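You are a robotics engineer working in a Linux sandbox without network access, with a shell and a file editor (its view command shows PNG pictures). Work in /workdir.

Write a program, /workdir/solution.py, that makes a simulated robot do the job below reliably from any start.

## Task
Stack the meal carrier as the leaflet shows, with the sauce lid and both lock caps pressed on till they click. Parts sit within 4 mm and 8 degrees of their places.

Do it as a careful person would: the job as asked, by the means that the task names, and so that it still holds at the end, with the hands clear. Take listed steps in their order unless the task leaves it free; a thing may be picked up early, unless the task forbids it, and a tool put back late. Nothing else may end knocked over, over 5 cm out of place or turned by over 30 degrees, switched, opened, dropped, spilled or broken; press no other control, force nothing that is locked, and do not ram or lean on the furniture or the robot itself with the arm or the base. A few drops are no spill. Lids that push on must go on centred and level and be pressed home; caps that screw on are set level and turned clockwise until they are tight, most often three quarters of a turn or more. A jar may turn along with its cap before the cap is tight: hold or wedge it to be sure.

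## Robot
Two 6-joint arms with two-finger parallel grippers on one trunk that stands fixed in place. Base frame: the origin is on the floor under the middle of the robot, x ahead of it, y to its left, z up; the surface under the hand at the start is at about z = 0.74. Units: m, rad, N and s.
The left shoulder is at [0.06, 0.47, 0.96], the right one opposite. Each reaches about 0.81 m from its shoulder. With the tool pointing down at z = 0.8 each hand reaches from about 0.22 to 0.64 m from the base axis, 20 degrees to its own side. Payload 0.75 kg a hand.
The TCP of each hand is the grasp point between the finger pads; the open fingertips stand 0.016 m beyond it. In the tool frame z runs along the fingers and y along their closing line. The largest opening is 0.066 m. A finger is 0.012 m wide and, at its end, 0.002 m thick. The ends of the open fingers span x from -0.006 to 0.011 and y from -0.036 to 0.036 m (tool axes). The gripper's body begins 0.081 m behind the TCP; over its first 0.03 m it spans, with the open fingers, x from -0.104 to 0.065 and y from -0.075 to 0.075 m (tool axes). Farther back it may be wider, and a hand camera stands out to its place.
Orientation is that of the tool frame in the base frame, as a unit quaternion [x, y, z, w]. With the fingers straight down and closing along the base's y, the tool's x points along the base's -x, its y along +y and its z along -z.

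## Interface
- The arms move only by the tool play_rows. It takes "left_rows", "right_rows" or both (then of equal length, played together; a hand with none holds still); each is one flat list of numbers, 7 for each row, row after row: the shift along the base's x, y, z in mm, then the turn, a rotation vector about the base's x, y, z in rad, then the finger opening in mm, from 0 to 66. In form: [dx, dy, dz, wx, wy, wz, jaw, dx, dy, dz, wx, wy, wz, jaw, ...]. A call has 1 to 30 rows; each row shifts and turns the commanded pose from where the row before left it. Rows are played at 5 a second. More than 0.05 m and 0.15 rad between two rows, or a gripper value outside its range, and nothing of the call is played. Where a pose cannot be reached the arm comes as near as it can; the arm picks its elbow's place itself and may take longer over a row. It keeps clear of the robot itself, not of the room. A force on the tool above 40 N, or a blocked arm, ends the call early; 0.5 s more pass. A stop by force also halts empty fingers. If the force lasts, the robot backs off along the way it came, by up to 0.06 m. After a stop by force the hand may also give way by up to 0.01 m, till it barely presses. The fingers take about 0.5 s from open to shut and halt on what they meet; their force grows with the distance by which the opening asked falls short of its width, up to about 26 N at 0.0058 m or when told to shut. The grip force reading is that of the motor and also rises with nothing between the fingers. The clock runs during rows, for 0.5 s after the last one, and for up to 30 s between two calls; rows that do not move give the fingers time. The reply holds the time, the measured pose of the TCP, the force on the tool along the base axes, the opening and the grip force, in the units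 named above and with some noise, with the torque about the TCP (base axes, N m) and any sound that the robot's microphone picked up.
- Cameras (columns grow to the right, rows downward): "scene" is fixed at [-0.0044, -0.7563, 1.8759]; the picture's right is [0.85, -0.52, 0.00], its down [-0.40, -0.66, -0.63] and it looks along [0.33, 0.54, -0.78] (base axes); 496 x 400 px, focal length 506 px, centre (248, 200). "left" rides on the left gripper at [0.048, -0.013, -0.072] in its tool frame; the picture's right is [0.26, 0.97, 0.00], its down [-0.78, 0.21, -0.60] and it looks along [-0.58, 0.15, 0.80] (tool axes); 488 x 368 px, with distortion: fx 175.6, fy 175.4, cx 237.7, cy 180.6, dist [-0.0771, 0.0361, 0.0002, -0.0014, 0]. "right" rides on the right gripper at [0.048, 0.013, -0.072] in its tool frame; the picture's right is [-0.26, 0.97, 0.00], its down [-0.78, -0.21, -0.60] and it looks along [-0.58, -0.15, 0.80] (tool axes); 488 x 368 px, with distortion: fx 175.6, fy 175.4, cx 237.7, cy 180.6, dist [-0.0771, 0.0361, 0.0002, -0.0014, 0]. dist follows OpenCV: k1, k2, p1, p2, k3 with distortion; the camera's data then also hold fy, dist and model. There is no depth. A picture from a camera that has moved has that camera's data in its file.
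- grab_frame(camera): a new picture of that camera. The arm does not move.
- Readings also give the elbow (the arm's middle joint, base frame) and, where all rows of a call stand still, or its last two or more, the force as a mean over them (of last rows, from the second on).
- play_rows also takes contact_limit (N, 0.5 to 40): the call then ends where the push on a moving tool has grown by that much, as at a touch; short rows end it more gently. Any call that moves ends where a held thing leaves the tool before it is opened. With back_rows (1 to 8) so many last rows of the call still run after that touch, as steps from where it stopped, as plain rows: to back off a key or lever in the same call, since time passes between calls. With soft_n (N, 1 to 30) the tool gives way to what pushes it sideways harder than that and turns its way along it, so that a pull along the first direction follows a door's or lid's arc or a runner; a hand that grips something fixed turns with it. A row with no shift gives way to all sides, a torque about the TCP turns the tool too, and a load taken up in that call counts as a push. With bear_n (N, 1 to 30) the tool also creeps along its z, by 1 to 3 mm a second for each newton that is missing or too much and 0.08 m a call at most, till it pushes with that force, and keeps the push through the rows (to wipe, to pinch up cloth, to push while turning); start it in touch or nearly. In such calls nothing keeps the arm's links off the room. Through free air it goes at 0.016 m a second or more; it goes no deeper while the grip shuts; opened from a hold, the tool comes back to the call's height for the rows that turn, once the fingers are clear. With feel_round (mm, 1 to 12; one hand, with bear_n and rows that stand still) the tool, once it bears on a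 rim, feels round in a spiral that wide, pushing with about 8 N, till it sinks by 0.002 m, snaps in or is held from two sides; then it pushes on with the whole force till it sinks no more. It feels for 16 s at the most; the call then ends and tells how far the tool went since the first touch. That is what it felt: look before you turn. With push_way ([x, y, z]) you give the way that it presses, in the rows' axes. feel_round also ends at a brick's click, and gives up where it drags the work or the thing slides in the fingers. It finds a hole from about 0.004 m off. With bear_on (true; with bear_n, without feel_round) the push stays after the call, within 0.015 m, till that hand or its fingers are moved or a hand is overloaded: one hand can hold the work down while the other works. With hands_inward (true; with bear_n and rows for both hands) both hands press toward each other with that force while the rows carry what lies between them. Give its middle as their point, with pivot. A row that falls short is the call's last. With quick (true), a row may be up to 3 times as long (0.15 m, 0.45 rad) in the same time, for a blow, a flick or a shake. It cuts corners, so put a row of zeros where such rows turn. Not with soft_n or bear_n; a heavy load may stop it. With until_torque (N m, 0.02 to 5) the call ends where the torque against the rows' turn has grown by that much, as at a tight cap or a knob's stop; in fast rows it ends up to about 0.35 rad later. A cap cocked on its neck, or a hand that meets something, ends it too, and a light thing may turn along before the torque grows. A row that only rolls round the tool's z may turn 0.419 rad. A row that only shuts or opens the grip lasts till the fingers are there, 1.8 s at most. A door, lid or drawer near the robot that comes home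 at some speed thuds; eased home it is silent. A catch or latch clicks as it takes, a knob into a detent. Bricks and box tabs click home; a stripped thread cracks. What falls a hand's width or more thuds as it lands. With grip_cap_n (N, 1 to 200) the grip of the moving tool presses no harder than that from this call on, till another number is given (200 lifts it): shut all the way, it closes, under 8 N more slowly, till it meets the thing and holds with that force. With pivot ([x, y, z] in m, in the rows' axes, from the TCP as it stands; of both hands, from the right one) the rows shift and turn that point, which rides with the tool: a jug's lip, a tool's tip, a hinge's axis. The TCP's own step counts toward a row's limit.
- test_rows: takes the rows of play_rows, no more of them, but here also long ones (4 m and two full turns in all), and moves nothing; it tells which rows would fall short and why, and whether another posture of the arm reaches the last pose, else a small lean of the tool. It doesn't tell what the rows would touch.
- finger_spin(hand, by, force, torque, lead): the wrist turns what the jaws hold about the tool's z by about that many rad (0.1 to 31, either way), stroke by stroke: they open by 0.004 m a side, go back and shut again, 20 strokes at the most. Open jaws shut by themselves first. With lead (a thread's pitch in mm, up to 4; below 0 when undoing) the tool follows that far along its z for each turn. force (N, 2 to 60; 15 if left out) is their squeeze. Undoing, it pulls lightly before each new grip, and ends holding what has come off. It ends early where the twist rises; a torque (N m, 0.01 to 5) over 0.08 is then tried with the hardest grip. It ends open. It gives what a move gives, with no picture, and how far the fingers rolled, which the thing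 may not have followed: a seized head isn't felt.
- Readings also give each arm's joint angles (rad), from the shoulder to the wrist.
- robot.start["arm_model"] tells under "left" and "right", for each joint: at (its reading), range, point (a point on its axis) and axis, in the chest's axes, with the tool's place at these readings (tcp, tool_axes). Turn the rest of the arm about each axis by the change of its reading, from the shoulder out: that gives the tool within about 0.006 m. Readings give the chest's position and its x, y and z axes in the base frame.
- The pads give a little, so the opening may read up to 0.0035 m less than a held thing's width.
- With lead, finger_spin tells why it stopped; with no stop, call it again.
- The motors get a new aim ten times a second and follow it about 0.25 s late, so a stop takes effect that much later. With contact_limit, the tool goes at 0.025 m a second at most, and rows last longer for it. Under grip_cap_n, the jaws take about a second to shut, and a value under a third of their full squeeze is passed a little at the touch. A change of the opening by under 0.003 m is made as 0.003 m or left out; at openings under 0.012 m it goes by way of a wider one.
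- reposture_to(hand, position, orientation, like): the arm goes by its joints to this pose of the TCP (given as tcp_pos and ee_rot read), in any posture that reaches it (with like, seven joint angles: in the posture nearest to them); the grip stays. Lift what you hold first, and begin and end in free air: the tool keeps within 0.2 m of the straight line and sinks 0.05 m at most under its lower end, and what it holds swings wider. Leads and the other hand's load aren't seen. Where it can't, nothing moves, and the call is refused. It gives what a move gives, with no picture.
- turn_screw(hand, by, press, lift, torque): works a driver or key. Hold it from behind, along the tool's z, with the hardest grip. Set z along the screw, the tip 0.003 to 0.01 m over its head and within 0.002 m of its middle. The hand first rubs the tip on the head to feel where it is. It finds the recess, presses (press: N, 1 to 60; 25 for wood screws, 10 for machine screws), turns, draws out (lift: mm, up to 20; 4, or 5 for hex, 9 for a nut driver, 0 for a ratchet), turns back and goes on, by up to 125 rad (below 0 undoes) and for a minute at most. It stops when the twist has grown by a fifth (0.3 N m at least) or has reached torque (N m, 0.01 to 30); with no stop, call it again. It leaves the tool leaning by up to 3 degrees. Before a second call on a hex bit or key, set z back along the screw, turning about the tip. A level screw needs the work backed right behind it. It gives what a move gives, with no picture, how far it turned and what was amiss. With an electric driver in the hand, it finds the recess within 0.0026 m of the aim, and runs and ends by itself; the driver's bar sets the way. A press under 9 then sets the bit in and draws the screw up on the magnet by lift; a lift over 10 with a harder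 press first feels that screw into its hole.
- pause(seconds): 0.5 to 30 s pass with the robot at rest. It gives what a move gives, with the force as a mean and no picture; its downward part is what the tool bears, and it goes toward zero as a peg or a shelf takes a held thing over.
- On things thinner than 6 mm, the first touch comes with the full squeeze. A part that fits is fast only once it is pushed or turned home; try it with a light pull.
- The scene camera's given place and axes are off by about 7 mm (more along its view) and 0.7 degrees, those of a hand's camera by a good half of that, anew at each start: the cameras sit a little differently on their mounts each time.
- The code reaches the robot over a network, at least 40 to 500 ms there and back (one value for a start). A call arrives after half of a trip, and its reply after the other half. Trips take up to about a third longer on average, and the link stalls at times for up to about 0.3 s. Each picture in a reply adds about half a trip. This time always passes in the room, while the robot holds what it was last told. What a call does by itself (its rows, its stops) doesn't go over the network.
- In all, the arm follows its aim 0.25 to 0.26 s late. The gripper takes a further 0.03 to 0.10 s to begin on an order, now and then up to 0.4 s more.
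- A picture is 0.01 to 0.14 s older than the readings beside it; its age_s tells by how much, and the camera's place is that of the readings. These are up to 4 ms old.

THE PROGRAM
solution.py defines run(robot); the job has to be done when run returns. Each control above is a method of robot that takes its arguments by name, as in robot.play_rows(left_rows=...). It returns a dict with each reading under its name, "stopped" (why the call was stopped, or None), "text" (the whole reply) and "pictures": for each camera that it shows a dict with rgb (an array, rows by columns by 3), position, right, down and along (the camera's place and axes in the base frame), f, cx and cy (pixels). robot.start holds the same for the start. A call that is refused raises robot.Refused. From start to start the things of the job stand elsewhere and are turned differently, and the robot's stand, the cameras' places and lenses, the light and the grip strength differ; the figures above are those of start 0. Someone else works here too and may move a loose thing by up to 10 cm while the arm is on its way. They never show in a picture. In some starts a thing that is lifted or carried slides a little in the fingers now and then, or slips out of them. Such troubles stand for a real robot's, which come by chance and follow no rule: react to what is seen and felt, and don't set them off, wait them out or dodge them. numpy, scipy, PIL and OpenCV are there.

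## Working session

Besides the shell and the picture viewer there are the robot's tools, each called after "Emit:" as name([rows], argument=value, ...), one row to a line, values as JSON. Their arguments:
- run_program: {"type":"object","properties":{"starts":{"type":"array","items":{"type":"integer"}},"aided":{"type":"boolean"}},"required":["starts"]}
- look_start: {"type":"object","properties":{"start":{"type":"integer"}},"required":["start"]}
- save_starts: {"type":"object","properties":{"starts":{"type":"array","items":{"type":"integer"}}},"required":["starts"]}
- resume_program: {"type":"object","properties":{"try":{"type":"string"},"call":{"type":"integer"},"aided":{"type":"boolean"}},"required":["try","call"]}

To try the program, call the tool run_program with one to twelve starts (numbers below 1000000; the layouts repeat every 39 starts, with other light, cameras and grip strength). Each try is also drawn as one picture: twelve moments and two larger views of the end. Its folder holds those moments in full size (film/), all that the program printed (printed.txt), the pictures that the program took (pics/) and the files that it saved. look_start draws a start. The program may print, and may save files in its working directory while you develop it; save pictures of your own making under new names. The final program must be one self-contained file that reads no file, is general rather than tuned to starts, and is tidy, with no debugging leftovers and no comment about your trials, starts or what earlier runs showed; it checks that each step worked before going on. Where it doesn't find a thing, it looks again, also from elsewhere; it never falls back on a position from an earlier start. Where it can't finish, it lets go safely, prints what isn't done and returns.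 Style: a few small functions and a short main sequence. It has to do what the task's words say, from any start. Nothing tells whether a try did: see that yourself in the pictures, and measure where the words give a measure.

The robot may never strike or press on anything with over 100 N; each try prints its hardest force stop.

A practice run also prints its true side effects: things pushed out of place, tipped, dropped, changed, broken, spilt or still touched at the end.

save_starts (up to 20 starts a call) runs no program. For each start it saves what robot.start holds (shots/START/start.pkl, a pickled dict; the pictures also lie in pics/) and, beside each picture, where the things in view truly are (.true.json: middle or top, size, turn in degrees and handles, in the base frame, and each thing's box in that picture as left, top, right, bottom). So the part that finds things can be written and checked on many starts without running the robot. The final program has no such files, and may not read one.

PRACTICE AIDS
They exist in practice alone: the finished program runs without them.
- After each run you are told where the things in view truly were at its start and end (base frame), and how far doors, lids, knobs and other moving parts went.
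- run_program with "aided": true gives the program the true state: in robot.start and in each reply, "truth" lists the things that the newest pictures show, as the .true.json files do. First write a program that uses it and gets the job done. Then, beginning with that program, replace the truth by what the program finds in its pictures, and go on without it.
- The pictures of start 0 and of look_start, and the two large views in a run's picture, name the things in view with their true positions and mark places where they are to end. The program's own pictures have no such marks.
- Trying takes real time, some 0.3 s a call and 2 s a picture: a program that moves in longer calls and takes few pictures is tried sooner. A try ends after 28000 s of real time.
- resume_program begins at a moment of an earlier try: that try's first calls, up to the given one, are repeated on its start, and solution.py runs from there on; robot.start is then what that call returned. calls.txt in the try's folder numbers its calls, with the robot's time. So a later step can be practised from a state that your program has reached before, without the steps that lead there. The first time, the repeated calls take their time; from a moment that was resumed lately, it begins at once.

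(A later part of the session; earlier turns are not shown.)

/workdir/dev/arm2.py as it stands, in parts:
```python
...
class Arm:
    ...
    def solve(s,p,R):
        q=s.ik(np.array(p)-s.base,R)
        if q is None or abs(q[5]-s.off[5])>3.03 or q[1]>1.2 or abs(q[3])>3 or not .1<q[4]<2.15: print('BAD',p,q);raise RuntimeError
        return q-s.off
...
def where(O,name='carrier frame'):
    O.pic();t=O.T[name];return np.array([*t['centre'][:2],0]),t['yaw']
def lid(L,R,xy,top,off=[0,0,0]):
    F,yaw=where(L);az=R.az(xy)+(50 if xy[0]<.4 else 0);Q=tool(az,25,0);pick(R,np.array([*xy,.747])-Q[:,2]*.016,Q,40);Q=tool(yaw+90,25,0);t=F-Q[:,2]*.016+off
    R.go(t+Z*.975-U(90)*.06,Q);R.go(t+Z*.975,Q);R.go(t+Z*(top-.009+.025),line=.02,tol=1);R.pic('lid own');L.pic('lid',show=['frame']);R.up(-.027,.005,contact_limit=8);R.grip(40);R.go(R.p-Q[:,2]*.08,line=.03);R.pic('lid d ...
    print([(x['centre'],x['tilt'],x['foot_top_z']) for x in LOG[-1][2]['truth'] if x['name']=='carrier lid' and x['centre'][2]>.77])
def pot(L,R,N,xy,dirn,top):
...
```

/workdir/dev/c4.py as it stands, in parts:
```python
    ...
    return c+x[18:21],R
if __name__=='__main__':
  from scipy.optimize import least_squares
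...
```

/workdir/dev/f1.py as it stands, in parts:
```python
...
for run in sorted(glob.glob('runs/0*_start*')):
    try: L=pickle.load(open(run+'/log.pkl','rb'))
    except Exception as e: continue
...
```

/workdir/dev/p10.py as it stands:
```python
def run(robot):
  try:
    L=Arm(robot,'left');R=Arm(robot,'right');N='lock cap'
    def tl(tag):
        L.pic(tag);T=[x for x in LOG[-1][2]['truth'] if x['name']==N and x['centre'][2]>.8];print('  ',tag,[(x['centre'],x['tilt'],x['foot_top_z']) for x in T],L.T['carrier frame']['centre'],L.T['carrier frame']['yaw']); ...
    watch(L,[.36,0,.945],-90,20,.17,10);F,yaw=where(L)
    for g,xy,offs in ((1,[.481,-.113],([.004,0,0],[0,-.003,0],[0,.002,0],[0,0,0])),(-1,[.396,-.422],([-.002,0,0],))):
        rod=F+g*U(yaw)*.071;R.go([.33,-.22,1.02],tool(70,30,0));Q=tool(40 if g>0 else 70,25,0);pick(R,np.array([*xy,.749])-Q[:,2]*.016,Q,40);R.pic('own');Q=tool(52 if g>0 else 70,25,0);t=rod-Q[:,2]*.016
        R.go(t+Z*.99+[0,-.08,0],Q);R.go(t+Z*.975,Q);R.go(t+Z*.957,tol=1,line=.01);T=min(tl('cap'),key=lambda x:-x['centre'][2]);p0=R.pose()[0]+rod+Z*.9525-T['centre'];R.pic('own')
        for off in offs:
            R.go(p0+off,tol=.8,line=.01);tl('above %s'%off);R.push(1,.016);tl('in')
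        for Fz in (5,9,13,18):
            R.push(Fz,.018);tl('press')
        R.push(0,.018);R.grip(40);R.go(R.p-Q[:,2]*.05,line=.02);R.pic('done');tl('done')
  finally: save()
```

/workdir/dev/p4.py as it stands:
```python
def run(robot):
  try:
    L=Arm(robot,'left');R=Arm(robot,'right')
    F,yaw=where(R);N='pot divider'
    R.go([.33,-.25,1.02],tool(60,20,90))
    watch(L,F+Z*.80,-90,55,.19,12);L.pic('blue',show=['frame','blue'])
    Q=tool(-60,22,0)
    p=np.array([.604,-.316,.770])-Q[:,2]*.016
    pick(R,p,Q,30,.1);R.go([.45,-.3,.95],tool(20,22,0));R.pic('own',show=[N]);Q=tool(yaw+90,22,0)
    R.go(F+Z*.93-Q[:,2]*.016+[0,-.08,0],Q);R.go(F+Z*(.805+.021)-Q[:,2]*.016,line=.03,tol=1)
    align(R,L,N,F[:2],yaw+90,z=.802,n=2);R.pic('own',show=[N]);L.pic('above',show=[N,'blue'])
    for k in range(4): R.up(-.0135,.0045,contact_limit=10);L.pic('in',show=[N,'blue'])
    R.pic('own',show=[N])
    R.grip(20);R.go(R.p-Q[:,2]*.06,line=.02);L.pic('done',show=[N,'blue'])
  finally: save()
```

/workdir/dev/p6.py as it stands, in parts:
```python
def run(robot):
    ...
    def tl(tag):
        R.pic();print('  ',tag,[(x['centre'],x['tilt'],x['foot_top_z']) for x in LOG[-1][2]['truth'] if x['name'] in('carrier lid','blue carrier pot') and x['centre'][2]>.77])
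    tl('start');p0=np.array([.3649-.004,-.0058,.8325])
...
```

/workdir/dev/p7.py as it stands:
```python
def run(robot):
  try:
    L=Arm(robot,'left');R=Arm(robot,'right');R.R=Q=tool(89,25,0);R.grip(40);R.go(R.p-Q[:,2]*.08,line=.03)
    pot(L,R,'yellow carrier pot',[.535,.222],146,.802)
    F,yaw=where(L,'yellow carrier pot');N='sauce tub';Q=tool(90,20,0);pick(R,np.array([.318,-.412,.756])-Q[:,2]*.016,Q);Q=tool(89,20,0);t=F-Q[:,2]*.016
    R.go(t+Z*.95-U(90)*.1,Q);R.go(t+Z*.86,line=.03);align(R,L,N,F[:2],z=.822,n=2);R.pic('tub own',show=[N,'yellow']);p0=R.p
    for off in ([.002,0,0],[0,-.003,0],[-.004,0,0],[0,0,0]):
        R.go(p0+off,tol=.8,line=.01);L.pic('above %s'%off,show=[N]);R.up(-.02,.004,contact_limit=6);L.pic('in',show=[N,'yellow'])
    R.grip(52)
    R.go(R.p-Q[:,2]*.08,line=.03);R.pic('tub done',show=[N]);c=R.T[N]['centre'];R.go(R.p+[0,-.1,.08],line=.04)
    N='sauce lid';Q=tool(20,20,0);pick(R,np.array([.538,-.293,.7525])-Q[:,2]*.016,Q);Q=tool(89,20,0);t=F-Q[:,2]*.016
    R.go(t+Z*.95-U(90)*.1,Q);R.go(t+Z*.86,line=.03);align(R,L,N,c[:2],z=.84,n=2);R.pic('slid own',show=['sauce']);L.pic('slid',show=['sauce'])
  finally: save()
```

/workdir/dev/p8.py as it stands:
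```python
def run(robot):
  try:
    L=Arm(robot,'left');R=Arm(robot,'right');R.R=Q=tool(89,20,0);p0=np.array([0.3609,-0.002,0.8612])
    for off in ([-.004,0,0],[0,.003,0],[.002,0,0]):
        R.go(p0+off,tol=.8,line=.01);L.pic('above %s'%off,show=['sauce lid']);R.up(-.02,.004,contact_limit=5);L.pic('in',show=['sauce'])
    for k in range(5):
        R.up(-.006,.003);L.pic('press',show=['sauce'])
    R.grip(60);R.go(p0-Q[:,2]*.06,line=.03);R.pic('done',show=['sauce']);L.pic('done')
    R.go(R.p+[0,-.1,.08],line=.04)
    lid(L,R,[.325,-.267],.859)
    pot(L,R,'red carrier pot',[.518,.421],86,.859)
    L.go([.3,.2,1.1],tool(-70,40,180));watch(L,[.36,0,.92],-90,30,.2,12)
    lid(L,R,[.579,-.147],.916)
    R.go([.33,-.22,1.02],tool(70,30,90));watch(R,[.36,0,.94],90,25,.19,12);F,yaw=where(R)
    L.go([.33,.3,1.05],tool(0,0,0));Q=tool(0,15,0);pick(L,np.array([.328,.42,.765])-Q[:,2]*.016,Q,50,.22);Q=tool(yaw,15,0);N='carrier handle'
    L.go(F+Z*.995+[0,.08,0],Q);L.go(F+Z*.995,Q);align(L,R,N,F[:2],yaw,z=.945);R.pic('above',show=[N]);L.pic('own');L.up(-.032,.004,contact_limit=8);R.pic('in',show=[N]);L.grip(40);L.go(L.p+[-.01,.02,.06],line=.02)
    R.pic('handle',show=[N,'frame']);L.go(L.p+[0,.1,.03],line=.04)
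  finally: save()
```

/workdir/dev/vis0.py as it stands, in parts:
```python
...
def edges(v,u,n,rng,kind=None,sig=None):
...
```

View /workdir/v/a.png

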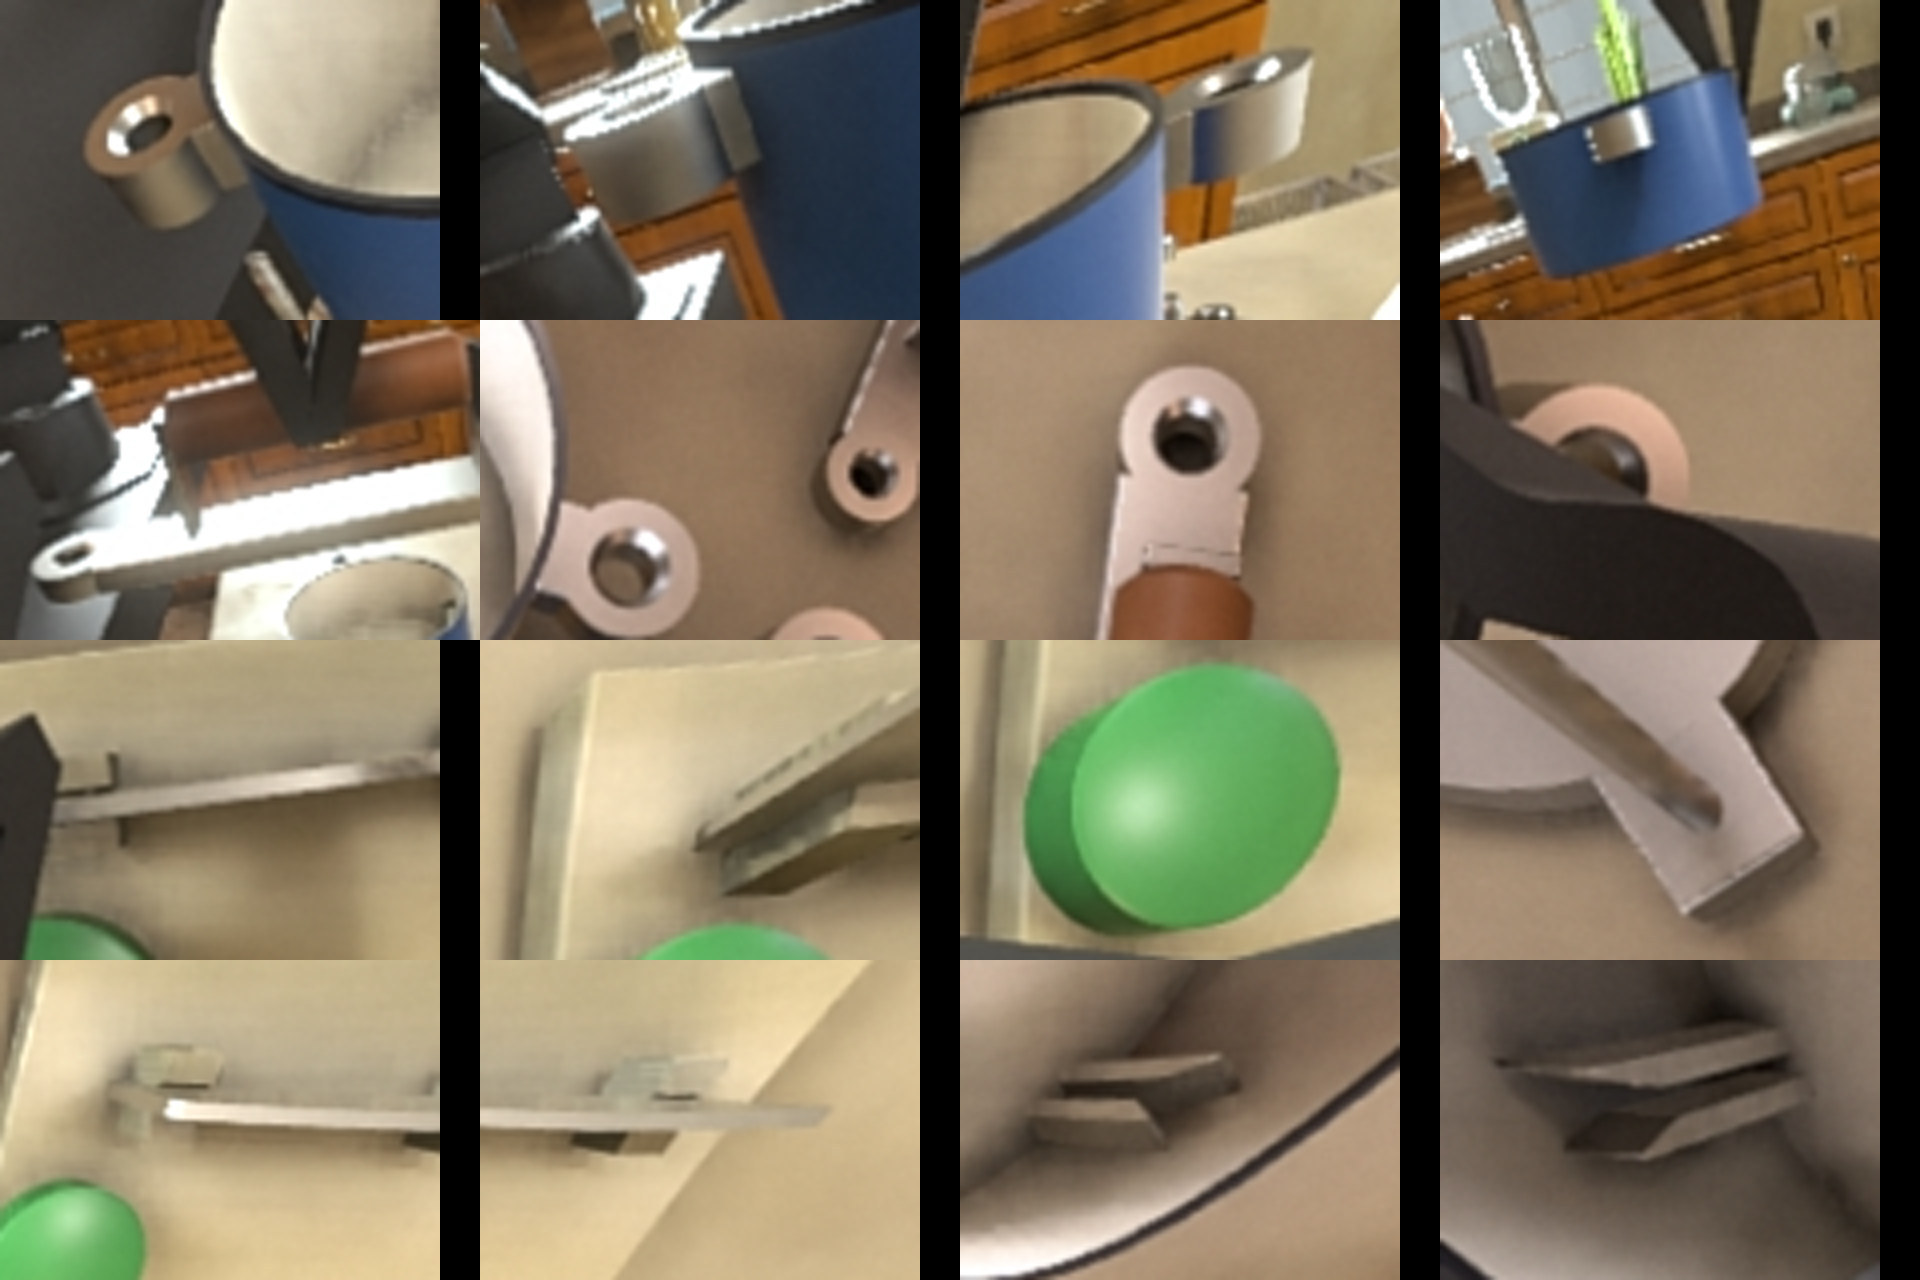

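```bash
mkdir -p /workdir/src; cd /workdir; cat > src/1_geometry.py <<'E'
"""Stack the meal carrier as its leaflet shows.

The parts are found by laying their known outlines over the pictures of the two hand cameras.
One Kalman filter holds the places of the parts together with the arms' own errors, so every
picture also calibrates the arm that took it. Poses are 4 x 4 matrices, in metres.
"""
import cv2
import numpy as np
from scipy.linalg import block_diag
from scipy.spatial import ConvexHull, cKDTree
from scipy.spatial.transform import Rotation

MM = 0.001
DEG = np.pi / 180
TABLE = 0.74
DICE = np.random.default_rng(0)


# ---------------------------------------------------------------- poses

def pose(position=(0, 0, 0), turn=(0, 0, 0)):
    """Poses from positions and rotation vectors; both may be arrays."""
    position, turn = np.broadcast_arrays(np.asarray(position, float), np.asarray(turn, float))
    T = np.zeros(turn.shape[:-1] + (4, 4))
    T[..., :3, :3] = Rotation.from_rotvec(turn.reshape(-1, 3).copy()).as_matrix().reshape(turn.shape + (3,))
    T[..., :3, 3], T[..., 3, 3] = position, 1
    return T


def about(axis, angle):
    """Turns about one axis (0, 1 or 2)."""
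    i, j = (axis + 1) % 3, (axis + 2) % 3
    T = np.zeros(np.shape(angle) + (4, 4))
    T[..., axis, axis] = T[..., 3, 3] = 1
    T[..., i, i] = T[..., j, j] = np.cos(angle)
    T[..., j, i], T[..., i, j] = np.sin(angle), -np.sin(angle)
    return T


def shift(x=0.0, y=0.0, z=0.0):
    T = np.zeros(np.broadcast(x, y, z).shape + (4, 4)) + np.eye(4)
    T[..., 0, 3], T[..., 1, 3], T[..., 2, 3] = x, y, z
    return T


def twist(step):
    """The pose for a small step: three angles, then three lengths."""
    return pose(step[..., 3:], step[..., :3])


def turn_of(T):
    return Rotation.from_matrix(T[..., :3, :3]).as_rotvec()


def yaw_of(T):
    return np.arctan2(T[..., 1, 0] - T[..., 0, 1], T[..., 0, 0] + T[..., 1, 1])


def tilt_of(T):
    return np.arccos(np.clip(T[..., 2, 2], -1, 1))


def carry(T, points):
    return points @ np.swapaxes(T[..., :3, :3], -1, -2) + T[..., None, :3, 3]


def adjoint(T):
    """Takes steps in the frame T to steps in the frame that T is given in."""
    R = T[:3, :3]
    return np.block([[R, 0 * R], [np.cross(T[:3, 3], R.T).T, R]])


def size(vectors):
    return np.sqrt((vectors * vectors).sum(-1))


def unit(vectors):
    return vectors / (size(vectors)[..., None] + 1e-12)


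def spread(low, high, step):
    return np.linspace(low, high, int(abs(high - low) / step) + 2)


def rim(radius, z, step):
    angle = spread(0, 2 * np.pi, step / max(radius, step))[:-1]
    return np.c_[radius * np.cos(angle), radius * np.sin(angle), z + 0 * angle]


inv = np.linalg.inv


# ---------------------------------------------------------------- solids

class Tube:
    """A tube, or with no bore a cylinder, along the z axis of `at`. Lengths are in mm."""

    def __init__(self, radius, bore, low, high, at=np.eye(4), step=4):
        self.radius, self.bore, self.low, self.high = np.array([radius, bore, low, high]) * MM
        self.back = inv(at)
        rings = [(r, z) for r in {radius, bore} - {0} for z in spread(low, high, step)]
        rings += [(r, z) for r in spread(bore, radius, step)[:-1] for z in (low, high)]
        self.skin = carry(at, np.vstack([rim(r, z, step) for r, z in rings]) * MM)

    def hides(self, points, eye, margin=0.4 * MM):
        """Which of the points this solid, shrunk by the margin, hides from the eye."""
        start = carry(self.back, points)
        ray = carry(self.back, eye[None]) - start + 1e-9
        flat = (ray[:, :2] ** 2).sum(1)
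        middle = -(start[:, :2] * ray[:, :2]).sum(1) / flat
        miss = ((start[:, :2] + middle[:, None] * ray[:, :2]) ** 2).sum(1)
        outer, inner = (np.sqrt(np.maximum(r * r - miss, 0) / flat)
                        for r in (self.radius - margin, self.bore and self.bore + margin))
        low, high = ((z - start[:, 2]) / ray[:, 2] for z in (self.low + margin, self.high - margin))
        enter = np.maximum(np.minimum(low, high), np.maximum(middle - outer, 0))
        leave = np.minimum(np.maximum(low, high), np.minimum(middle + outer, 1))
        return (enter < leave) & ((enter < middle - inner) | (leave > middle + inner))


class Block:
    """The convex solid round some corners, given in mm."""

    def __init__(self, corners, step=4):
        hull = ConvexHull(np.array(corners) * MM)
        self.planes = np.unique(hull.equations.round(9), axis=0)
        skin = []
        for a, b, c in hull.points[hull.simplices]:
            n = int(max(size(a - b), size(b - c), size(c - a)) / (step * MM)) + 1
            i, j = np.tril_indices(n + 1)
            skin.append(a + np.outer(i / n, b - a) + np.outer(j / n, c - b))
        skin = np.vstack(skin)
        self.skin = skin[np.unique((skin / (step * MM)).round(), axis=0, return_index=True)[1]]

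    def hides(self, points, eye, margin=0.4 * MM):
        height = points @ self.planes[:, :3].T + self.planes[:, 3] + margin
        climb = (eye - points) @ self.planes[:, :3].T + 1e-12
        cross = -height / climb
        return np.where(climb < 0, cross, 0).max(1).clip(0) < np.where(climb > 0, cross, 1).min(1).clip(None, 1)


def corners(xs, ys, zs):
    return [(x, y, z) for x in xs for y in ys for z in zs]
E
cat > src/2_shapes.py <<'E'


# ---------------------------------------------------------------- the parts' shapes

class Shape:
    """Solids, edges to look for and spots of known colour, in mm from the middle of the foot."""

    def __init__(self, turns=0):
        self.turns = turns    # in how many turns about z it looks the same; 0 if it is round
        self.solids, self.edges, self.spots = [], np.zeros((0, 9)), np.zeros((0, 4))
        self.skin = np.zeros((0, 3))
        self.tags = []

    def solid(self, *solids):
        self.solids += solids
        self.skin = np.vstack([self.skin] + [solid.skin for solid in solids])
        return self

    def edge(self, points, tangents, step, weight, radius=0):
        """Rows of point, tangent, spacing, weight and, on a cylinder's axis, the way to its outline."""
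        rows = np.c_[points * MM, tangents, np.tile([step * MM, weight, radius * MM], (len(points), 1))]
        self.edges = np.vstack([self.edges, rows])
        return self

    def circle(self, radius, z, weight=1.0, x=0):
        step = np.sqrt(radius) * 0.7
        points = rim(radius, z, step)
        self.tags += [('circle', radius, z, x)] * len(points)
        return self.edge(points + [x, 0, 0], np.cross([0, 0, 1], points) / radius, step, weight)

    def line(self, *path, weight=1.0, radius=0):
        for a, b in zip(np.array(path, float), np.array(path[1:], float)):
            n = int(np.sqrt(size(b - a)) * 1.5)
            points = a + np.outer(np.arange(0.5, n) / n, b - a)
            for side in {radius, -radius}:
                self.tags += [('line', tuple(a), tuple(b), radius)] * n
                self.edge(points, np.tile(unit(b - a), (n, 1)), size(b - a) / n, weight, side)
        return self

    def tube(self, radius, bore, low, high, x=0, weight=1.0):
        self.solid(Tube(radius, bore, low, high, shift(x * MM)))
        return self.line((x, 0, low), (x, 0, high), weight=weight, radius=radius) if weight else self

    def paint(self, colour, points):
        rows = np.c_[np.array(points) * MM, np.full(len(points), list(COLOURS).index(colour))]
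        self.spots = np.vstack([self.spots, rows])
        return self


def pot_shape(colour=None):
    pot = Shape(2 if colour else 0).tube(57.5, 55, 0, 55).tube(55, 0, 0, 3, weight=0)
    pot.circle(57.5, 55).circle(55, 55).circle(57.5, 53).circle(57.5, 0).circle(55, 3, 0.3)
    if colour:
        pot.paint(colour, rim(57.6, 15, 20)).paint(colour, rim(57.6, 30, 20))
        for x in (-71, 71):
            pot.tube(12.5, 5, 36, 50, x).circle(12.5, 50, x=x).circle(6.5, 50, x=x).circle(12.5, 36, x=x)
    return pot


def lid_shape():
    lid = Shape().tube(58.5, 51, 14, 16, weight=0).tube(53.5, 51, 0, 14, weight=0).tube(51, 0, 0, 2, weight=0)
    lid.circle(58.5, 16).circle(51, 16).circle(51, 2, 0.5).circle(53.5, 0, 0.5)
    return lid.tube(9.5, 0, 2, 16).circle(9.5, 16).circle(9.5, 2).paint("black", rim(5, 16, 5))


def frame_shape():
    frame = Shape(2).tube(61, 0, 0, 5, weight=0).solid(Block(corners((-83, 83), (-12, 12), (0, 5))))
    frame.circle(61, 5).circle(61, 0, 0.5)
    for s in (-1, 1):
        frame.tube(4, 0, 5, 198, 71 * s).circle(4, 198, x=71 * s)
        frame.line((60 * s, 12, 5), (83 * s, 12, 5), (83 * s, -12, 5), (60 * s, -12, 5))
    return frame


def handle_shape():
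    handle = Shape(2).solid(Block(corners((-62, 62), (-11, 11), (0, 8))), Tube(9, 0, -42, 42, pose((0, 0, 0.035), (0, 90 * DEG, 0))))
    handle.line((-40, 0, 35), (40, 0, 35), radius=9).paint("wood", [(x, 0, 44) for x in range(-35, 36, 7)])
    for s in (-1, 1):
        handle.tube(12, 5, 0, 8, 71 * s, 0).circle(12, 8, x=71 * s).circle(6.5, 8, x=71 * s).circle(12, 0, x=71 * s)
        handle.line((-62, 11 * s, 8), (62, 11 * s, 8)).line((-62, 11 * s, 0), (62, 11 * s, 0))
    return handle


def puck_shape(radius, height, colour):
    puck = Shape().tube(radius, 0, 0, height).circle(radius, height).circle(radius, 0)
    return puck.paint(colour, np.vstack([rim(radius * 0.3, height, 5), rim(radius * 0.65, height, 5)]))


def divider_shape():
    divider = Shape(2).solid(Block(corners((-53.5, 53.5), (-1.5, 1.5), (0, 34))))
    for y in (-1.5, 1.5):
        divider.line((-53.5, y, 0), (-53.5, y, 34), (53.5, y, 34), (53.5, y, 0), (-53.5, y, 0))
    return divider


def board_shape():
    board = Shape(1).solid(Block(corners((-75, 75), (-80, 80), (0, 9))))
    for z in (0, 9):
        board.line((-75, -80, z), (75, -80, z), (75, 80, z), (-75, 80, z), (-75, -80, z))
    return board


def leaflet_shape():
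    face = [(-210, -96, 0), (210, -96, 0), (210, 37, 265), (-210, 37, 265)]
    leaflet = Shape(1).solid(Block(face + corners((-210, 210), (-90,), (0,)), 8)).line(*face, face[0])
    return leaflet


# Mean and spread of brightness, red and blue, as logarithms against the table's colour.
COLOURS = {"black": ((-1.0, 0, 0.3), (0.5, 0.2, 0.2)),
           "blue": ((-0.5, -0.6, 0.9), (0.6, 0.3, 0.3)),
           "yellow": ((-0.2, 0.1, -0.9), (0.6, 0.2, 0.3)),
           "red": ((-0.7, 1.0, 0.2), (0.6, 0.3, 0.3)),
           "green": ((-0.3, -0.7, -0.3), (0.6, 0.25, 0.25)),
           "wood": ((-0.4, 0.4, -0.1), (0.5, 0.15, 0.2)),
           "white": ((0.5, -0.1, 0.25), (0.3, 0.1, 0.1))}

FINGER = [corners((0, 8), (0, 2), (16,)) + corners((19,), (3, 23), (-38,)) + corners((-25, 19), (5, 25), (-56,)),
          corners((19, 27), (4, 25), (-43, -54)) + corners((19,), (4, 25), (-37, -58)),
          corners((-19, 19), (5, 25), (-56, -76))]
E
cat > src/3_vision.py <<'E'


# ---------------------------------------------------------------- what is known of the places

class Belief:
    """The joint covariance of all that is estimated; each body owns a slot in it."""

    def __init__(self):
        self.cov, self.bodies = np.zeros((0, 0)), []

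    def enrol(self, body, sigma):
        self.bodies.append(body)
        self.cov = block_diag(self.cov, np.diag(np.square(sigma)))
        return slice(len(self.cov) - len(sigma), len(self.cov))

    def fade(self, slot, keep, cov):
        """Keep only a share of what ties this slot to the others, and add fresh doubt."""
        self.cov[slot] *= keep
        self.cov[:, slot] *= keep
        self.cov[slot, slot] += cov

    def learn(self, jacobian, prior, step, posterior):
        """Take in that some quantity was measured to lie `step` from where it was expected."""
        gain = self.cov @ jacobian.T @ inv(prior)
        self.cov -= gain @ (prior - posterior) @ gain.T
        self.cov = (self.cov + self.cov.T) / 2
        for body in self.bodies:
            body.correct(gain[body.slot] @ step)


def doubt(tilt, yaw, side, height):
    """Standard deviations of a pose, from degrees and mm."""
    return np.array([tilt * DEG, tilt * DEG, yaw * DEG, side * MM, side * MM, height * MM])


class Body:
    """Something rigid whose pose is estimated relative to its parent (None: the table)."""

    def __init__(self, belief, local, sigma, parent=None):
        self.belief, self.local, self.parent = belief, local, parent
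        self.slot = belief.enrol(self, sigma)

    def pose(self):
        return self.parent.pose() @ self.local if self.parent else self.local

    def jacobian(self):
        J = self.parent.jacobian() if self.parent else np.zeros((6, len(self.belief.cov)))
        J[:, self.slot] = adjoint(self.pose())
        return J

    def correct(self, step):
        self.local = self.local @ twist(step)

    def reset(self, T, sigma, parent=None, frame=np.eye(4)):
        """Start afresh at the pose T, with doubts that hold in a frame of the body."""
        self.parent, self.local = parent, inv(parent.pose()) @ T if parent else T
        self.loosen(sigma, frame, keep=0)

    def loosen(self, sigma, frame=np.eye(4), keep=1):
        root = adjoint(frame) * sigma
        self.belief.fade(self.slot, keep, root @ root.T)


# ---------------------------------------------------------------- pictures

def blur(image, sigma):
    return cv2.GaussianBlur(image, (0, 0), sigma)


def sample(image, pixels):
    flat = pixels.reshape(-1, pixels.shape[-2], 2).astype(np.float32)
    values = cv2.remap(image, flat, None, cv2.INTER_LINEAR, borderMode=cv2.BORDER_CONSTANT)
    return values.reshape(pixels.shape[:-1] + image.shape[2:])


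def edge_field(image):
    """For each pixel, how clear an edge it is and which way it faces (as a doubled angle)."""
    dx, dy = (cv2.Sobel(image, -1, *order, scale=1 / 8) for order in ((1, 0), (0, 1)))
    xx, xy, yy = (cv2.transform(a * b, np.ones((1, 3))) for a, b in ((dx, dx), (dx, dy), (dy, dy)))
    return np.dstack([xx - yy, 2 * xy]) / (blur(xx + yy, 1.5) + 2)[..., None]


def doubled(normals):
    x, y = normals[..., 0], normals[..., 1]
    return np.stack([x * x - y * y, 2 * x * y], -1)


class View:
    """One picture of a hand camera, and the means to hold shapes against it."""

    def __init__(self, arm, picture):
        self.arm, self.q, self.width = arm, arm.q, arm.width
        self.focal = np.array([picture["f"], picture["fy"]])
        self.centre = np.array([picture["cx"], picture["cy"]]) - 0.5
        self.lens = np.array(picture["dist"])
        self.rgb = picture["rgb"].astype(np.float32) / 255
        self.image = blur(100 * np.sqrt(self.rgb + 0.02), 0.5)
        self.place()

    def place(self):
        """Work out where the camera was, what its fingers leave free, and the colours."""
        self.pose = self.arm.camera_at(self.q)
        self.free = self.free_pixels()
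        field = edge_field(self.image) * self.free[..., None]
        self.fields = {sigma: blur(field, sigma) * sigma / 2 for sigma in (1.5, 3)}
        table = self.pixels(carry(inv(self.pose), TABLE_POINTS))
        logs = np.log(self.rgb + 0.04)
        seen = sample(self.free, table) > 0.99
        logs = logs - np.median(sample(logs, table)[seen] if seen.sum() > 20 else logs[self.free > 0], axis=0)
        self.tones = tones = cv2.transform(logs, np.array([[0.3, 0.5, 0.2], [1, -1, 0], [0, -1, 1]]))
        self.colours = [self.free * np.exp(-0.5 * cv2.transform(((tones - np.float32(mean)) / np.float32(width)) ** 2, np.ones((1, 3))))
                        for mean, width in COLOURS.values()]

    def free_pixels(self):
        rows, columns = self.rgb.shape[:2]
        grid = np.stack(np.meshgrid(np.arange(1.5, columns, 4), np.arange(1.5, rows, 4)), -1)
        rays = cv2.undistortPoints((grid.reshape(-1, 1, 2) - self.centre) / self.focal, np.eye(3), self.lens)
        mount = self.arm.camera.local
        ends = carry(mount, np.c_[rays[:, 0], np.ones(len(rays))])
        hidden = sum(solid.hides(carry(inv(T), ends), (inv(T) @ mount)[:3, 3], -1.2 * MM)
                     for T in finger_poses(self.width) for solid in FINGER_SHAPE.solids)
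        free = cv2.resize((hidden == 0).astype(np.float32).reshape(grid.shape[:2]), (columns, rows), interpolation=0)
        return cv2.erode(free, np.ones((5, 5)), borderValue=0)

    def pixels(self, points):
        """Project points given in the camera's frame; those behind it land outside the picture."""
        depth = np.maximum(points[..., 2], 1e-3)
        x, y = points[..., 0] / depth, points[..., 1] / depth
        square = np.minimum(x * x + y * y, 5)
        k1, k2, p1, p2 = self.lens[:4]
        gain = 1 + square * (k1 + k2 * square) + 2 * (p1 * y + p2 * x).clip(-0.1, 0.1)
        return np.stack([x * gain + p2 * square, y * gain + p1 * square], -1) * self.focal + self.centre

    def trace(self, edges, T):
        """Edge points of a shape at the pose T in the camera: places, pixels, normals, weights."""
        points = carry(T, edges[:, :3])
        tangents = edges[:, 3:6] @ np.swapaxes(T[..., :3, :3], -1, -2)
        away = points - tangents * (points * tangents).sum(-1, keepdims=True)
        lean = (edges[:, 8] / size(away)).clip(-0.9, 0.9)[..., None]
        points = points + lean * (np.sqrt(1 - lean ** 2) * np.cross(tangents, away) - lean * away)
        pixels = self.pixels(points)
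        along = self.pixels(points + tangents * 1e-4) - pixels
        weights = edges[:, 7] * np.minimum(size(along) * 1e4 * edges[:, 6] / 3, 1)
        return points, pixels, unit(along[..., ::-1] * [1, -1]), weights

    def score(self, edges, spots, T, sigma):
        """How well the picture bears out edges and colours at each of the poses T."""
        _, pixels, normals, weights = self.trace(edges, T)
        total = ((sample(self.fields[sigma], pixels) * doubled(normals)).sum(-1) * weights).sum(-1)
        return total + self.colour_match(spots, T).sum(-1) * SPOT_WEIGHT

    def colour_match(self, spots, T):
        if not len(spots):
            return np.zeros(T.shape[:-2] + (0,))
        return sample(self.colours[int(spots[0, 3])], self.pixels(carry(T, spots[:, :3])))

    def nearest_edges(self, pixels, normals, reach):
        """For each pixel, how far along its normal the best edge lies, and how clear it is (0 to 1)."""
        steps = np.arange(-reach - 1, reach + 1.01, 0.5)
        across = pixels[:, None] + steps[:, None] * normals[:, None]
        along = normals[:, None, ::-1] * [1, -1]
        profiles = [sample(self.image, across + k * along) for k in (-1, 0, 1)]
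        mean = sum(profiles) / 3
        slope = size(mean[:, 2:] - mean[:, :-2]) - 0.5 * size(profiles[2] - profiles[0])[:, 1:-1]
        before, here, after = slope[:, :-2], slope[:, 1:-1], slope[:, 2:]
        offsets = steps[2:-2] + 0.25 * (before - after) / np.minimum(before - 2 * here + after, -1e-6)
        clear = np.where((here >= before) & (here > after) & (here > 0), here ** 2 / (here ** 2 + 6), 0)
        best = np.arange(len(pixels)), (clear * np.exp(-(steps[2:-2] / reach) ** 2)).argmax(1)
        return offsets[best].clip(-reach, reach), clear[best]

    def align(self, edges, T, prior, step):
        """Pull the shape onto the picture's edges: the step from T, its covariance, each point's support."""
        for reach in (4, 2.5, 1.5, 1.5):
            here = T @ twist(step)
            _, pixels, normals, weights = self.trace(edges, here)
            moved = self.trace(edges, here @ twist(np.eye(6) * 1e-5))[1]
            J = ((moved - pixels) * normals).sum(-1).T * 1e5
            offsets, clear = self.nearest_edges(pixels, normals, reach)
            change = np.zeros(6)
            for _ in range(3):
                support = clear / (1 + ((offsets - J @ change) / (0.3 + 0.35 * reach)) ** 2) ** 2
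                weighted = J.T * weights * support / EDGE_VARIANCE
                posterior = inv(weighted @ J + inv(prior))
                change = posterior @ (weighted @ offsets - np.linalg.solve(prior, step))
            step = step + change
        return step, posterior, support * weights, weights

    def fit(self, edges, spots, T, prior):
        """The likeliest step from T within the prior, its covariance, and the share of edges borne out."""
        few = edges[::len(edges) // 100 + 1]
        steps = DICE.normal(size=(1500, 6))
        steps[0] = 0
        odds = (steps ** 2).sum(1)
        steps = steps @ np.linalg.cholesky(prior).T
        shifts = self.pixels(carry(T @ twist(steps[:40]), few[:, :3]))
        wander = np.median(size(shifts - shifts[0]))
        count = int(np.clip(12 * wander ** 2, 1, len(steps)))
        scores = self.score(few, spots, T @ twist(steps[:count]), 3 if wander > 4 else 1.5)
        results = []
        for i in np.argsort(0.2 * odds[:count] - scores)[:int(np.clip(wander * 1.5, 1, 10))]:
            step, posterior, support, weights = self.align(edges, T, prior, steps[i])
            colour = self.colour_match(spots, T @ twist(step))
            merit = support.sum() + SPOT_WEIGHT * colour.sum() - 0.5 * step @ np.linalg.solve(prior, step)
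            results.append((merit, step, posterior, merit / (weights.sum() + SPOT_WEIGHT * len(colour))))
        return max(results, key=lambda result: result[0])[1:]

    def visible(self, shape, T, screens):
        """The edges and spots of a shape at T (in the world) that none of the screens (shape, pose) hides."""
        relative = inv(self.pose) @ T
        points = np.vstack([self.trace(shape.edges, relative)[0], carry(relative, shape.spots[:, :3])])
        shown = sample(self.free, self.pixels(points)) > 0.99
        for screen, S in screens if shown.any() else ():
            back = inv(S) @ self.pose
            local = carry(back, points)
            if screen.near(local[shown], back[:3, 3]):
                for solid in screen.solids:
                    shown &= ~solid.hides(local, back[:3, 3])
        return shape.edges[shown[:len(shape.edges)]], shape.spots[shown[len(shape.edges):]]


SPOT_WEIGHT = 1.0
EDGE_VARIANCE = 0.7
TABLE_POINTS = np.array(corners(spread(0.22, 0.7, 0.02), spread(-0.55, 0.5, 0.02), [TABLE]))
FINGER_SHAPE = Shape().solid(*map(Block, FINGER))


def finger_poses(width):
    return [np.diag([1, side, 1, 1]) @ shift(y=width / 2) for side in (-1, 1)]
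E
python - <<'E'
import re
s=open('/workdir/src/2_shapes.py').read()
s=s.replace('''    def edge(self, points''','''    def near(self, points, eye):
        """Whether any line from these points to the eye comes near the shape."""
        low, high = self.skin[::7].min(0), self.skin[::7].max(0)
        off = size(np.cross((low + high) / 2 - eye, unit(points - eye)))
        return (off < size(high - low) / 2 + 0.005).any()

    def edge(self, points''',1)
open('/workdir/src/2_shapes.py','w').write(s)
E
cat > src/4_arm.py <<'E'


# ---------------------------------------------------------------- the arms

UPPER, FOREARM, HAND, CRANK = 0.30584, 0.3, 0.2, 0.1958
ARM_DOUBT = np.r_[np.array([1, 1, 1, 3, 3, 3]) * DEG, np.full(3, 6 * MM)]
WOBBLE = np.array([0.12, 0.12, 0.12, 0.25, 0.25, 0.25]) * DEG


class Linkage:
    """An arm's kinematics, with estimated errors of its joints and of its shoulder's place."""

    def __init__(self, belief, side):
        self.belief, self.side, self.sign = belief, side, -1 if side == "left" else 1
        self.shoulder = np.array([0.06, -0.47 * self.sign, 0.96])
        self.error = np.zeros(15)    # lasting joint errors, shoulder, passing joint errors
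        self.slot = belief.enrol(self, np.r_[ARM_DOUBT, WOBBLE])
        self.q = self.settled = np.zeros(6)
        mount = pose((0.0484, 0.0128 * self.sign, -0.0722)) @ about(2, (90 + 14.9 * self.sign) * DEG) @ about(0, -36.66 * DEG)
        self.camera = Body(belief, mount, doubt(0.4, 0.4, 3, 3), self)

    def links(self, q, true=True):
        """The frames of the six joints and of the tool, as they truly are or as the robot reads them."""
        q = (q + true * (self.error[:6] + self.error[9:])) * [self.sign, 1, 1, self.sign, 1, self.sign]
        waist = shift(*self.shoulder + true * self.error[6:9]) @ about(2, q[..., 0])
        upper = waist @ about(1, q[..., 1])
        fore = upper @ shift(0.0595, 0, 0.3) @ about(1, q[..., 2])
        wrist = fore @ shift(z=FOREARM) @ about(2, q[..., 3])
        bend = wrist @ about(1, q[..., 4])
        roll = bend @ about(2, q[..., 5])
        return waist, upper, fore, wrist, bend, roll, roll @ shift(z=HAND)

    def pose(self):
        return self.links(self.q)[-1]

    def camera_at(self, q):
        return self.links(q)[-1] @ self.camera.local

    def joints(self, T):
        """The readings at which the tool truly has the poses T; not a number where out of reach."""
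        w = T[..., :3, 3] - HAND * T[..., :3, 2] - self.shoulder - self.error[6:9]
        cos = (size(w) ** 2 - UPPER ** 2 - FOREARM ** 2) / (2 * UPPER * FOREARM)
        bend = np.arccos(np.where(abs(cos) < 1, cos, np.nan))
        waist = np.arctan2(w[..., 1], w[..., 0])
        lean = np.arctan2(size(w[..., :2]), w[..., 2]) - np.arctan2(FOREARM * np.sin(bend), UPPER + FOREARM * cos)
        M = about(1, -lean - bend) @ about(2, -waist) @ T
        q = np.stack([waist, lean - CRANK, bend + CRANK, np.arctan2(M[..., 1, 2], M[..., 0, 2]), tilt_of(M),
                      np.arctan2(M[..., 2, 1], -M[..., 2, 0])], -1)
        return q * [self.sign, 1, 1, self.sign, 1, self.sign] - self.error[:6] - self.error[9:]

    def axes(self):
        """The step of the world that a unit turn of each joint stands for."""
        frames = self.links(self.q)
        return np.array([adjoint(T)[:, axis] * (self.sign if axis == 2 else 1)
                         for T, axis in zip(frames, (2, 1, 1, 2, 1, 2))]).T

    def jacobian(self):
        J, axes = np.zeros((6, len(self.belief.cov))), self.axes()
        J[:, self.slot] = np.hstack([axes, np.eye(6)[:, 3:], axes])
        return J

    def correct(self, step):
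        self.error = self.error + step

    def settle(self):
        """Forget the passing errors, the more the farther the arm has gone."""
        keep = np.exp(-size(self.q - self.settled) / 0.6)
        self.settled = self.q
        self.error[9:] *= keep
        self.belief.fade(slice(self.slot.start + 9, self.slot.stop), keep, np.diag(WOBBLE ** 2) * (1 - keep ** 2))

    def read(self, reply):
        """Take the joint readings, refined by the finer reading of the tool's position."""
        self.q = np.delete(reply[self.side + "_joint angles"], 2)
        self.width = reply[self.side + "_grip_width"]
        tcp = self.links(self.q + np.vstack([np.zeros(6), np.eye(6) * 1e-5]), False)[-1][:, :3, 3]
        J = (tcp[1:] - tcp[0]).T * 1e5
        self.q = self.q + J.T @ np.linalg.solve(J @ J.T + 0.01 * np.eye(3), reply[self.side + "_tcp_pos"] - tcp[0])
E
cat > dev/lib.py <<'E'
import sys,glob,pickle,time,os
os.environ.setdefault('OMP_NUM_THREADS','1');os.environ.setdefault('OPENBLAS_NUM_THREADS','1')
import numpy as np,cv2
cv2.setNumThreads(1)
np.set_printoptions(precision=4,suppress=True,linewidth=200)
for _f in sorted(glob.glob('/workdir/src/[0-9]_*.py')): exec(compile(open(_f).read(),_f,'exec'))
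def tile(ims,cols,dst):
    h=max(i.shape[0] for i in ims);w=max(i.shape[1] for i in ims);o=np.zeros((h*((len(ims)+cols-1)//cols),w*cols,3),'uint8')
    for n,i in enumerate(ims): o[h*(n//cols):h*(n//cols)+i.shape[0],w*(n%cols):w*(n%cols)+i.shape[1]]=i
    cv2.imwrite(dst,o)
def canvas(v,k=1,mask=True):
    im=(v.rgb[...,::-1]*255).astype('uint8')
    im=cv2.resize(im,None,fx=k,fy=k,interpolation=cv2.INTER_CUBIC)
    if mask:
        m=cv2.resize(v.free,None,fx=k,fy=k,interpolation=0).astype('uint8');c,_=cv2.findContours(m,cv2.RETR_LIST,cv2.CHAIN_APPROX_NONE);cv2.drawContours(im,c,-1,(255,0,255),1)
    return im
def dots(im,px,k=1,col=(0,255,0)):
    for p in (px+.5)*k-.5:
        x,y=int(round(p[0])),int(round(p[1]))
        if 0<=x<im.shape[1]-1 and 0<=y<im.shape[0]-1: im[y:y+1+(k>2),x:x+1+(k>2)]=col
    return im
def true_pose(t):
    c=t['centre'];return shift(c[0],c[1],t['foot_top_z'][0])@about(2,t['yaw']*DEG)
E
python - <<'E'
import sys;sys.path.insert(0,'/workdir/dev')
from lib import *
b=Belief()
for s in('left','right'):
    a=Linkage(b,s);print(a.camera.local)
    d=pickle.load(open('/workdir/shots/3/start.pkl','rb'));a.read(d);print(a.q,a.joints(a.pose()));p=d['pictures'][s];print(a.camera.pose()[:3].T,p['right'],p['down'],p['along'],p['position'])
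E
```

```text
[[ 0.2571 -0.7752 -0.577   0.0484]
 [ 0.9664  0.2063  0.1535 -0.0128]
 [ 0.     -0.5971  0.8022 -0.0722]
 [ 0.      0.      0.      1.    ]]
[0.8815 0.1515 1.3553 0.0003 1.6478 0.878 ] [0.8815 0.1515 1.3553 0.0003 1.6478 0.878 ]
[[-0.2537  0.9672  0.0117]
 [ 0.781   0.1976  0.5924]
 [ 0.5707  0.1594 -0.8055]
 [ 0.2671  0.1473  1.1393]] [-0.2527  0.9675  0.0135] [0.7816 0.1959 0.5922] [ 0.5703  0.1603 -0.8056] [0.2673 0.1461 1.1393]
[[-0.2571 -0.7752 -0.577   0.0484]
 [ 0.9664 -0.2063 -0.1535  0.0128]
 [ 0.     -0.5971  0.8022 -0.0722]
 [ 0.      0.      0.      1.    ]]
[1.0801 0.4431 0.9843 0.002  1.7302 1.075 ] [1.0801 0.4431 0.9843 0.002  1.7302 1.075 ]
[[ 0.2518  0.9676 -0.0151]
 [ 0.7819 -0.1942  0.5924]
 [ 0.5703 -0.161  -0.8055]
 [ 0.2362 -0.0364  1.1209]] [ 0.251   0.9679 -0.0159] [ 0.7819 -0.193   0.5929] [ 0.5707 -0.1613 -0.8052] [ 0.2362 -0.0363  1.1207]
```

```bash
cd /workdir; cat > dev/d1.py <<'E'
from lib import *
def load(run):
    L=pickle.load(open(run+'/log.pkl','rb'));T={};P=[]
    for e in L:
        if e[0]=='pic':
            for x in e[2]['truth']:
                if 'pizza' not in x['name']: T[x['name'],tuple(np.round(x['centre'][:2],2))]=x
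            k=list(e[2]['pictures'])[0];P.append((k,e[3],e[2]['pictures'][k]))
    return list(T.values()),P
def shapes():
    return {'carrier frame':frame_shape(),'blue carrier pot':pot_shape('blue'),'yellow carrier pot':pot_shape('yellow'),'red carrier pot':pot_shape('red'),'carrier lid':lid_shape(),'pot divider':divider_shape(),'sauce tub':puck_shape(20,28,'yellow'),'carrier handle':handle_shape(),'sauce lid':puck_shape(23.5,10,'green'),'lock cap':puck_shape(10,21,'black'),'drying board':board_shape(),'meal carrier leaflet':leaflet_shape()}
def observe(v,part,screens,gate=.3):
    cam=v.arm.camera;v.pose=cam.pose();T=part.pose();e,s=v.visible(part.shape,T,screens)
    if len(e)<15: return None
    rel=inv(v.pose)@T;w=v.trace(e,rel)[3].sum()
    if w<8: return None
    H=adjoint(inv(T))@(part.jacobian()-cam.jacobian());S=H@part.belief.cov@H.T+np.diag(doubt(.15,.15,.25,.25)**2)
    step,post,q=v.fit(e,s,rel,S)
    if q>gate: part.belief.learn(H,S,step,post)
    return w,q,step
def calib(run):
    T,P=load(run);b=Belief();A={s:Linkage(b,s) for s in('left','right')};SH=shapes();parts=[]
    for t in T:
        if t['tilt']==0:
            p=Body(b,true_pose(t),doubt(.1,.3,.3,.2));p.shape=SH[t['name']];p.name=t['name'];parts.append(p)
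    V=[]
    for k,d,pic in P: A[k].read(d);V.append(View(A[k],pic))
    cov0=b.cov.copy()
    for it in range(2):
        b.cov=cov0.copy()
        for v in V:
            v.arm.q=v.q;v.arm.settle();v.place();scr=[(p.shape,p.pose()) for p in parts];v.res={}
            big=[p for p in parts if (p.name=='carrier lid' or 'r pot' in p.name or it and 'leaf' not in p.name)]
            big.sort(key=lambda p:-v.trace(v.visible(p.shape,p.pose(),[])[0],inv(v.pose)@p.pose())[3].sum())
            for p in big: v.res[p]=observe(v,p,scr)
            v.pose=v.arm.camera.pose();v.wob=v.arm.error[9:].copy()
    return A,parts,V
if __name__=='__main__':
    t=time.time();A,parts,V=calib(sys.argv[1]);print(time.time()-t);ims=[]
    for a in A.values(): print(a.error[:6]/DEG,a.error[6:9]/MM,a.camera.local[:3,3]/MM)
    for v in V:
        print((v.wob/DEG).round(2),' '.join('%s %d %.2f'%(p.name.replace('carrier ','')[:5],r[0],r[1]) for p,r in v.res.items() if r))
        im=canvas(v,1);scr=[(p.shape,p.pose()) for p in parts]
        for p in parts: e,s=v.visible(p.shape,p.pose(),scr);len(e) and dots(im,v.trace(e,inv(v.pose)@p.pose())[1])
        ims.append(im)
    tile(ims,4,'v/a.png')
E
python dev/d1.py runs/019_start0
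```

```text
7.002159357070923
[ 0.7083  0.2716  0.3991 -2.8628 -2.5482  0.9431] [-7.1376 -3.1358  3.383 ] [ 46.0308  -9.6025 -76.6416]
[ 1.1418  0.0882 -0.216  -3.1538  2.2076 -3.8622] [ 7.1446  2.6559 -0.2546] [ 49.9757  14.2155 -73.683 ]
[ 0.   -0.   -0.   -0.   -0.   -0.01] blue  272 0.59 red p 185 0.47 handl 70 0.46 yello 22 0.59
[-0.02  0.   -0.01 -0.01 -0.05  0.05] red p 99 0.69
[ 0.01 -0.01 -0.01  0.02  0.   -0.03] red p 278 0.56 yello 185 0.60 blue  135 0.50 frame 128 0.47 handl 68 0.46 lid 77 0.52 lid 70 0.47 lid 65 0.42 dryin 51 0.30 pot d 21 0.57 sauce 15 0.64 sauce 15 0.31 lock  8 0.44 lock  8 0.31
[ 0.02  0.    0.02  0.03  0.03 -0.09] yello 165 0.54 red p 145 0.58 lid 132 0.56 frame 93 0.66
[-0.03  0.03  0.05  0.03  0.04  0.01] yello 142 0.52 lid 119 0.58 frame 123 0.62 dryin 64 0.45 sauce 36 0.70 pot d 30 0.28
[ 0.05  0.04  0.01  0.06 -0.02 -0.05] frame 162 0.60 yello 132 0.64 handl 112 0.49 lid 84 0.56 dryin 65 0.30 lid 66 0.51 pot d 24 0.27 lid 24 0.37 sauce 19 0.73 lock  15 0.51 lock  10 0.35
[ 0.03  0.17  0.08  0.16 -0.08  0.1 ] blue  260 0.49 yello 168 0.47 handl 116 0.44 lid 56 0.67 red p 37 0.43 lid 31 0.50 frame 27 0.62 lock  21 0.36 sauce 16 0.59
[ 0.   -0.02 -0.01 -0.01 -0.01 -0.14] yello 242 0.60 red p 223 0.46 blue  94 0.52 frame 27 0.65
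[-0.   -0.01 -0.   -0.01 -0.    0.01] lid 175 0.64 lid 148 0.69 dryin 50 0.81 pot d 47 0.62 sauce 35 0.80 sauce 18 0.72 lock  17 0.39
[-0.01 -0.03 -0.04 -0.01 -0.14  0.03] dryin 32 0.77 pot d 34 0.27
[ 0.    0.04  0.03  0.03  0.06 -0.02] yello 96 0.42 blue  106 0.37 dryin 88 0.61 lid 99 0.66 lid 105 0.66 red p 88 0.48 frame 104 0.53 handl 54 0.48 pot d 51 0.52 sauce 40 0.68 lid 37 0.64 sauce 35 0.68 lock  19 0.61 lock  14 0.47
[-0.06  0.06  0.05 -0.12  0.14  0.11] lid 162 0.67 frame 119 0.59 dryin 64 0.61 yello 50 0.55 pot d 54 0.41 sauce 52 0.63 lock  15 0.48
[-0.03  0.08  0.09 -0.02  0.13 -0.05] yello 230 0.53 red p 178 0.47 lid 137 0.65 frame 127 0.45 pot d 65 0.53 dryin 29 0.40
[ 0.01  0.   -0.02 -0.01  0.01 -0.  ] lid 175 0.67 yello 129 0.47 lid 119 0.52 frame 122 0.51 red p 104 0.49 handl 83 0.43 blue  60 0.43 lock  23 0.46
[-0.04  0.04  0.04  0.16  0.1   0.01] lid 176 0.68 lid 147 0.70 handl 131 0.49 yello 110 0.45 lid 101 0.68 dryin 65 0.41 pot d 35 0.49 frame 39 0.37 sauce 34 0.65 sauce 25 0.71 blue  19 0.14 lock  16 0.42 lock  16 0.45
[-0.04 -0.    0.02 -0.03  0.03 -0.01] lid 170 0.55 lid 97 0.72 dryin 84 0.78 sauce 38 0.72 lock  35 0.44 sauce 28 0.68 lock  17 0.61 frame 14 0.57
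```

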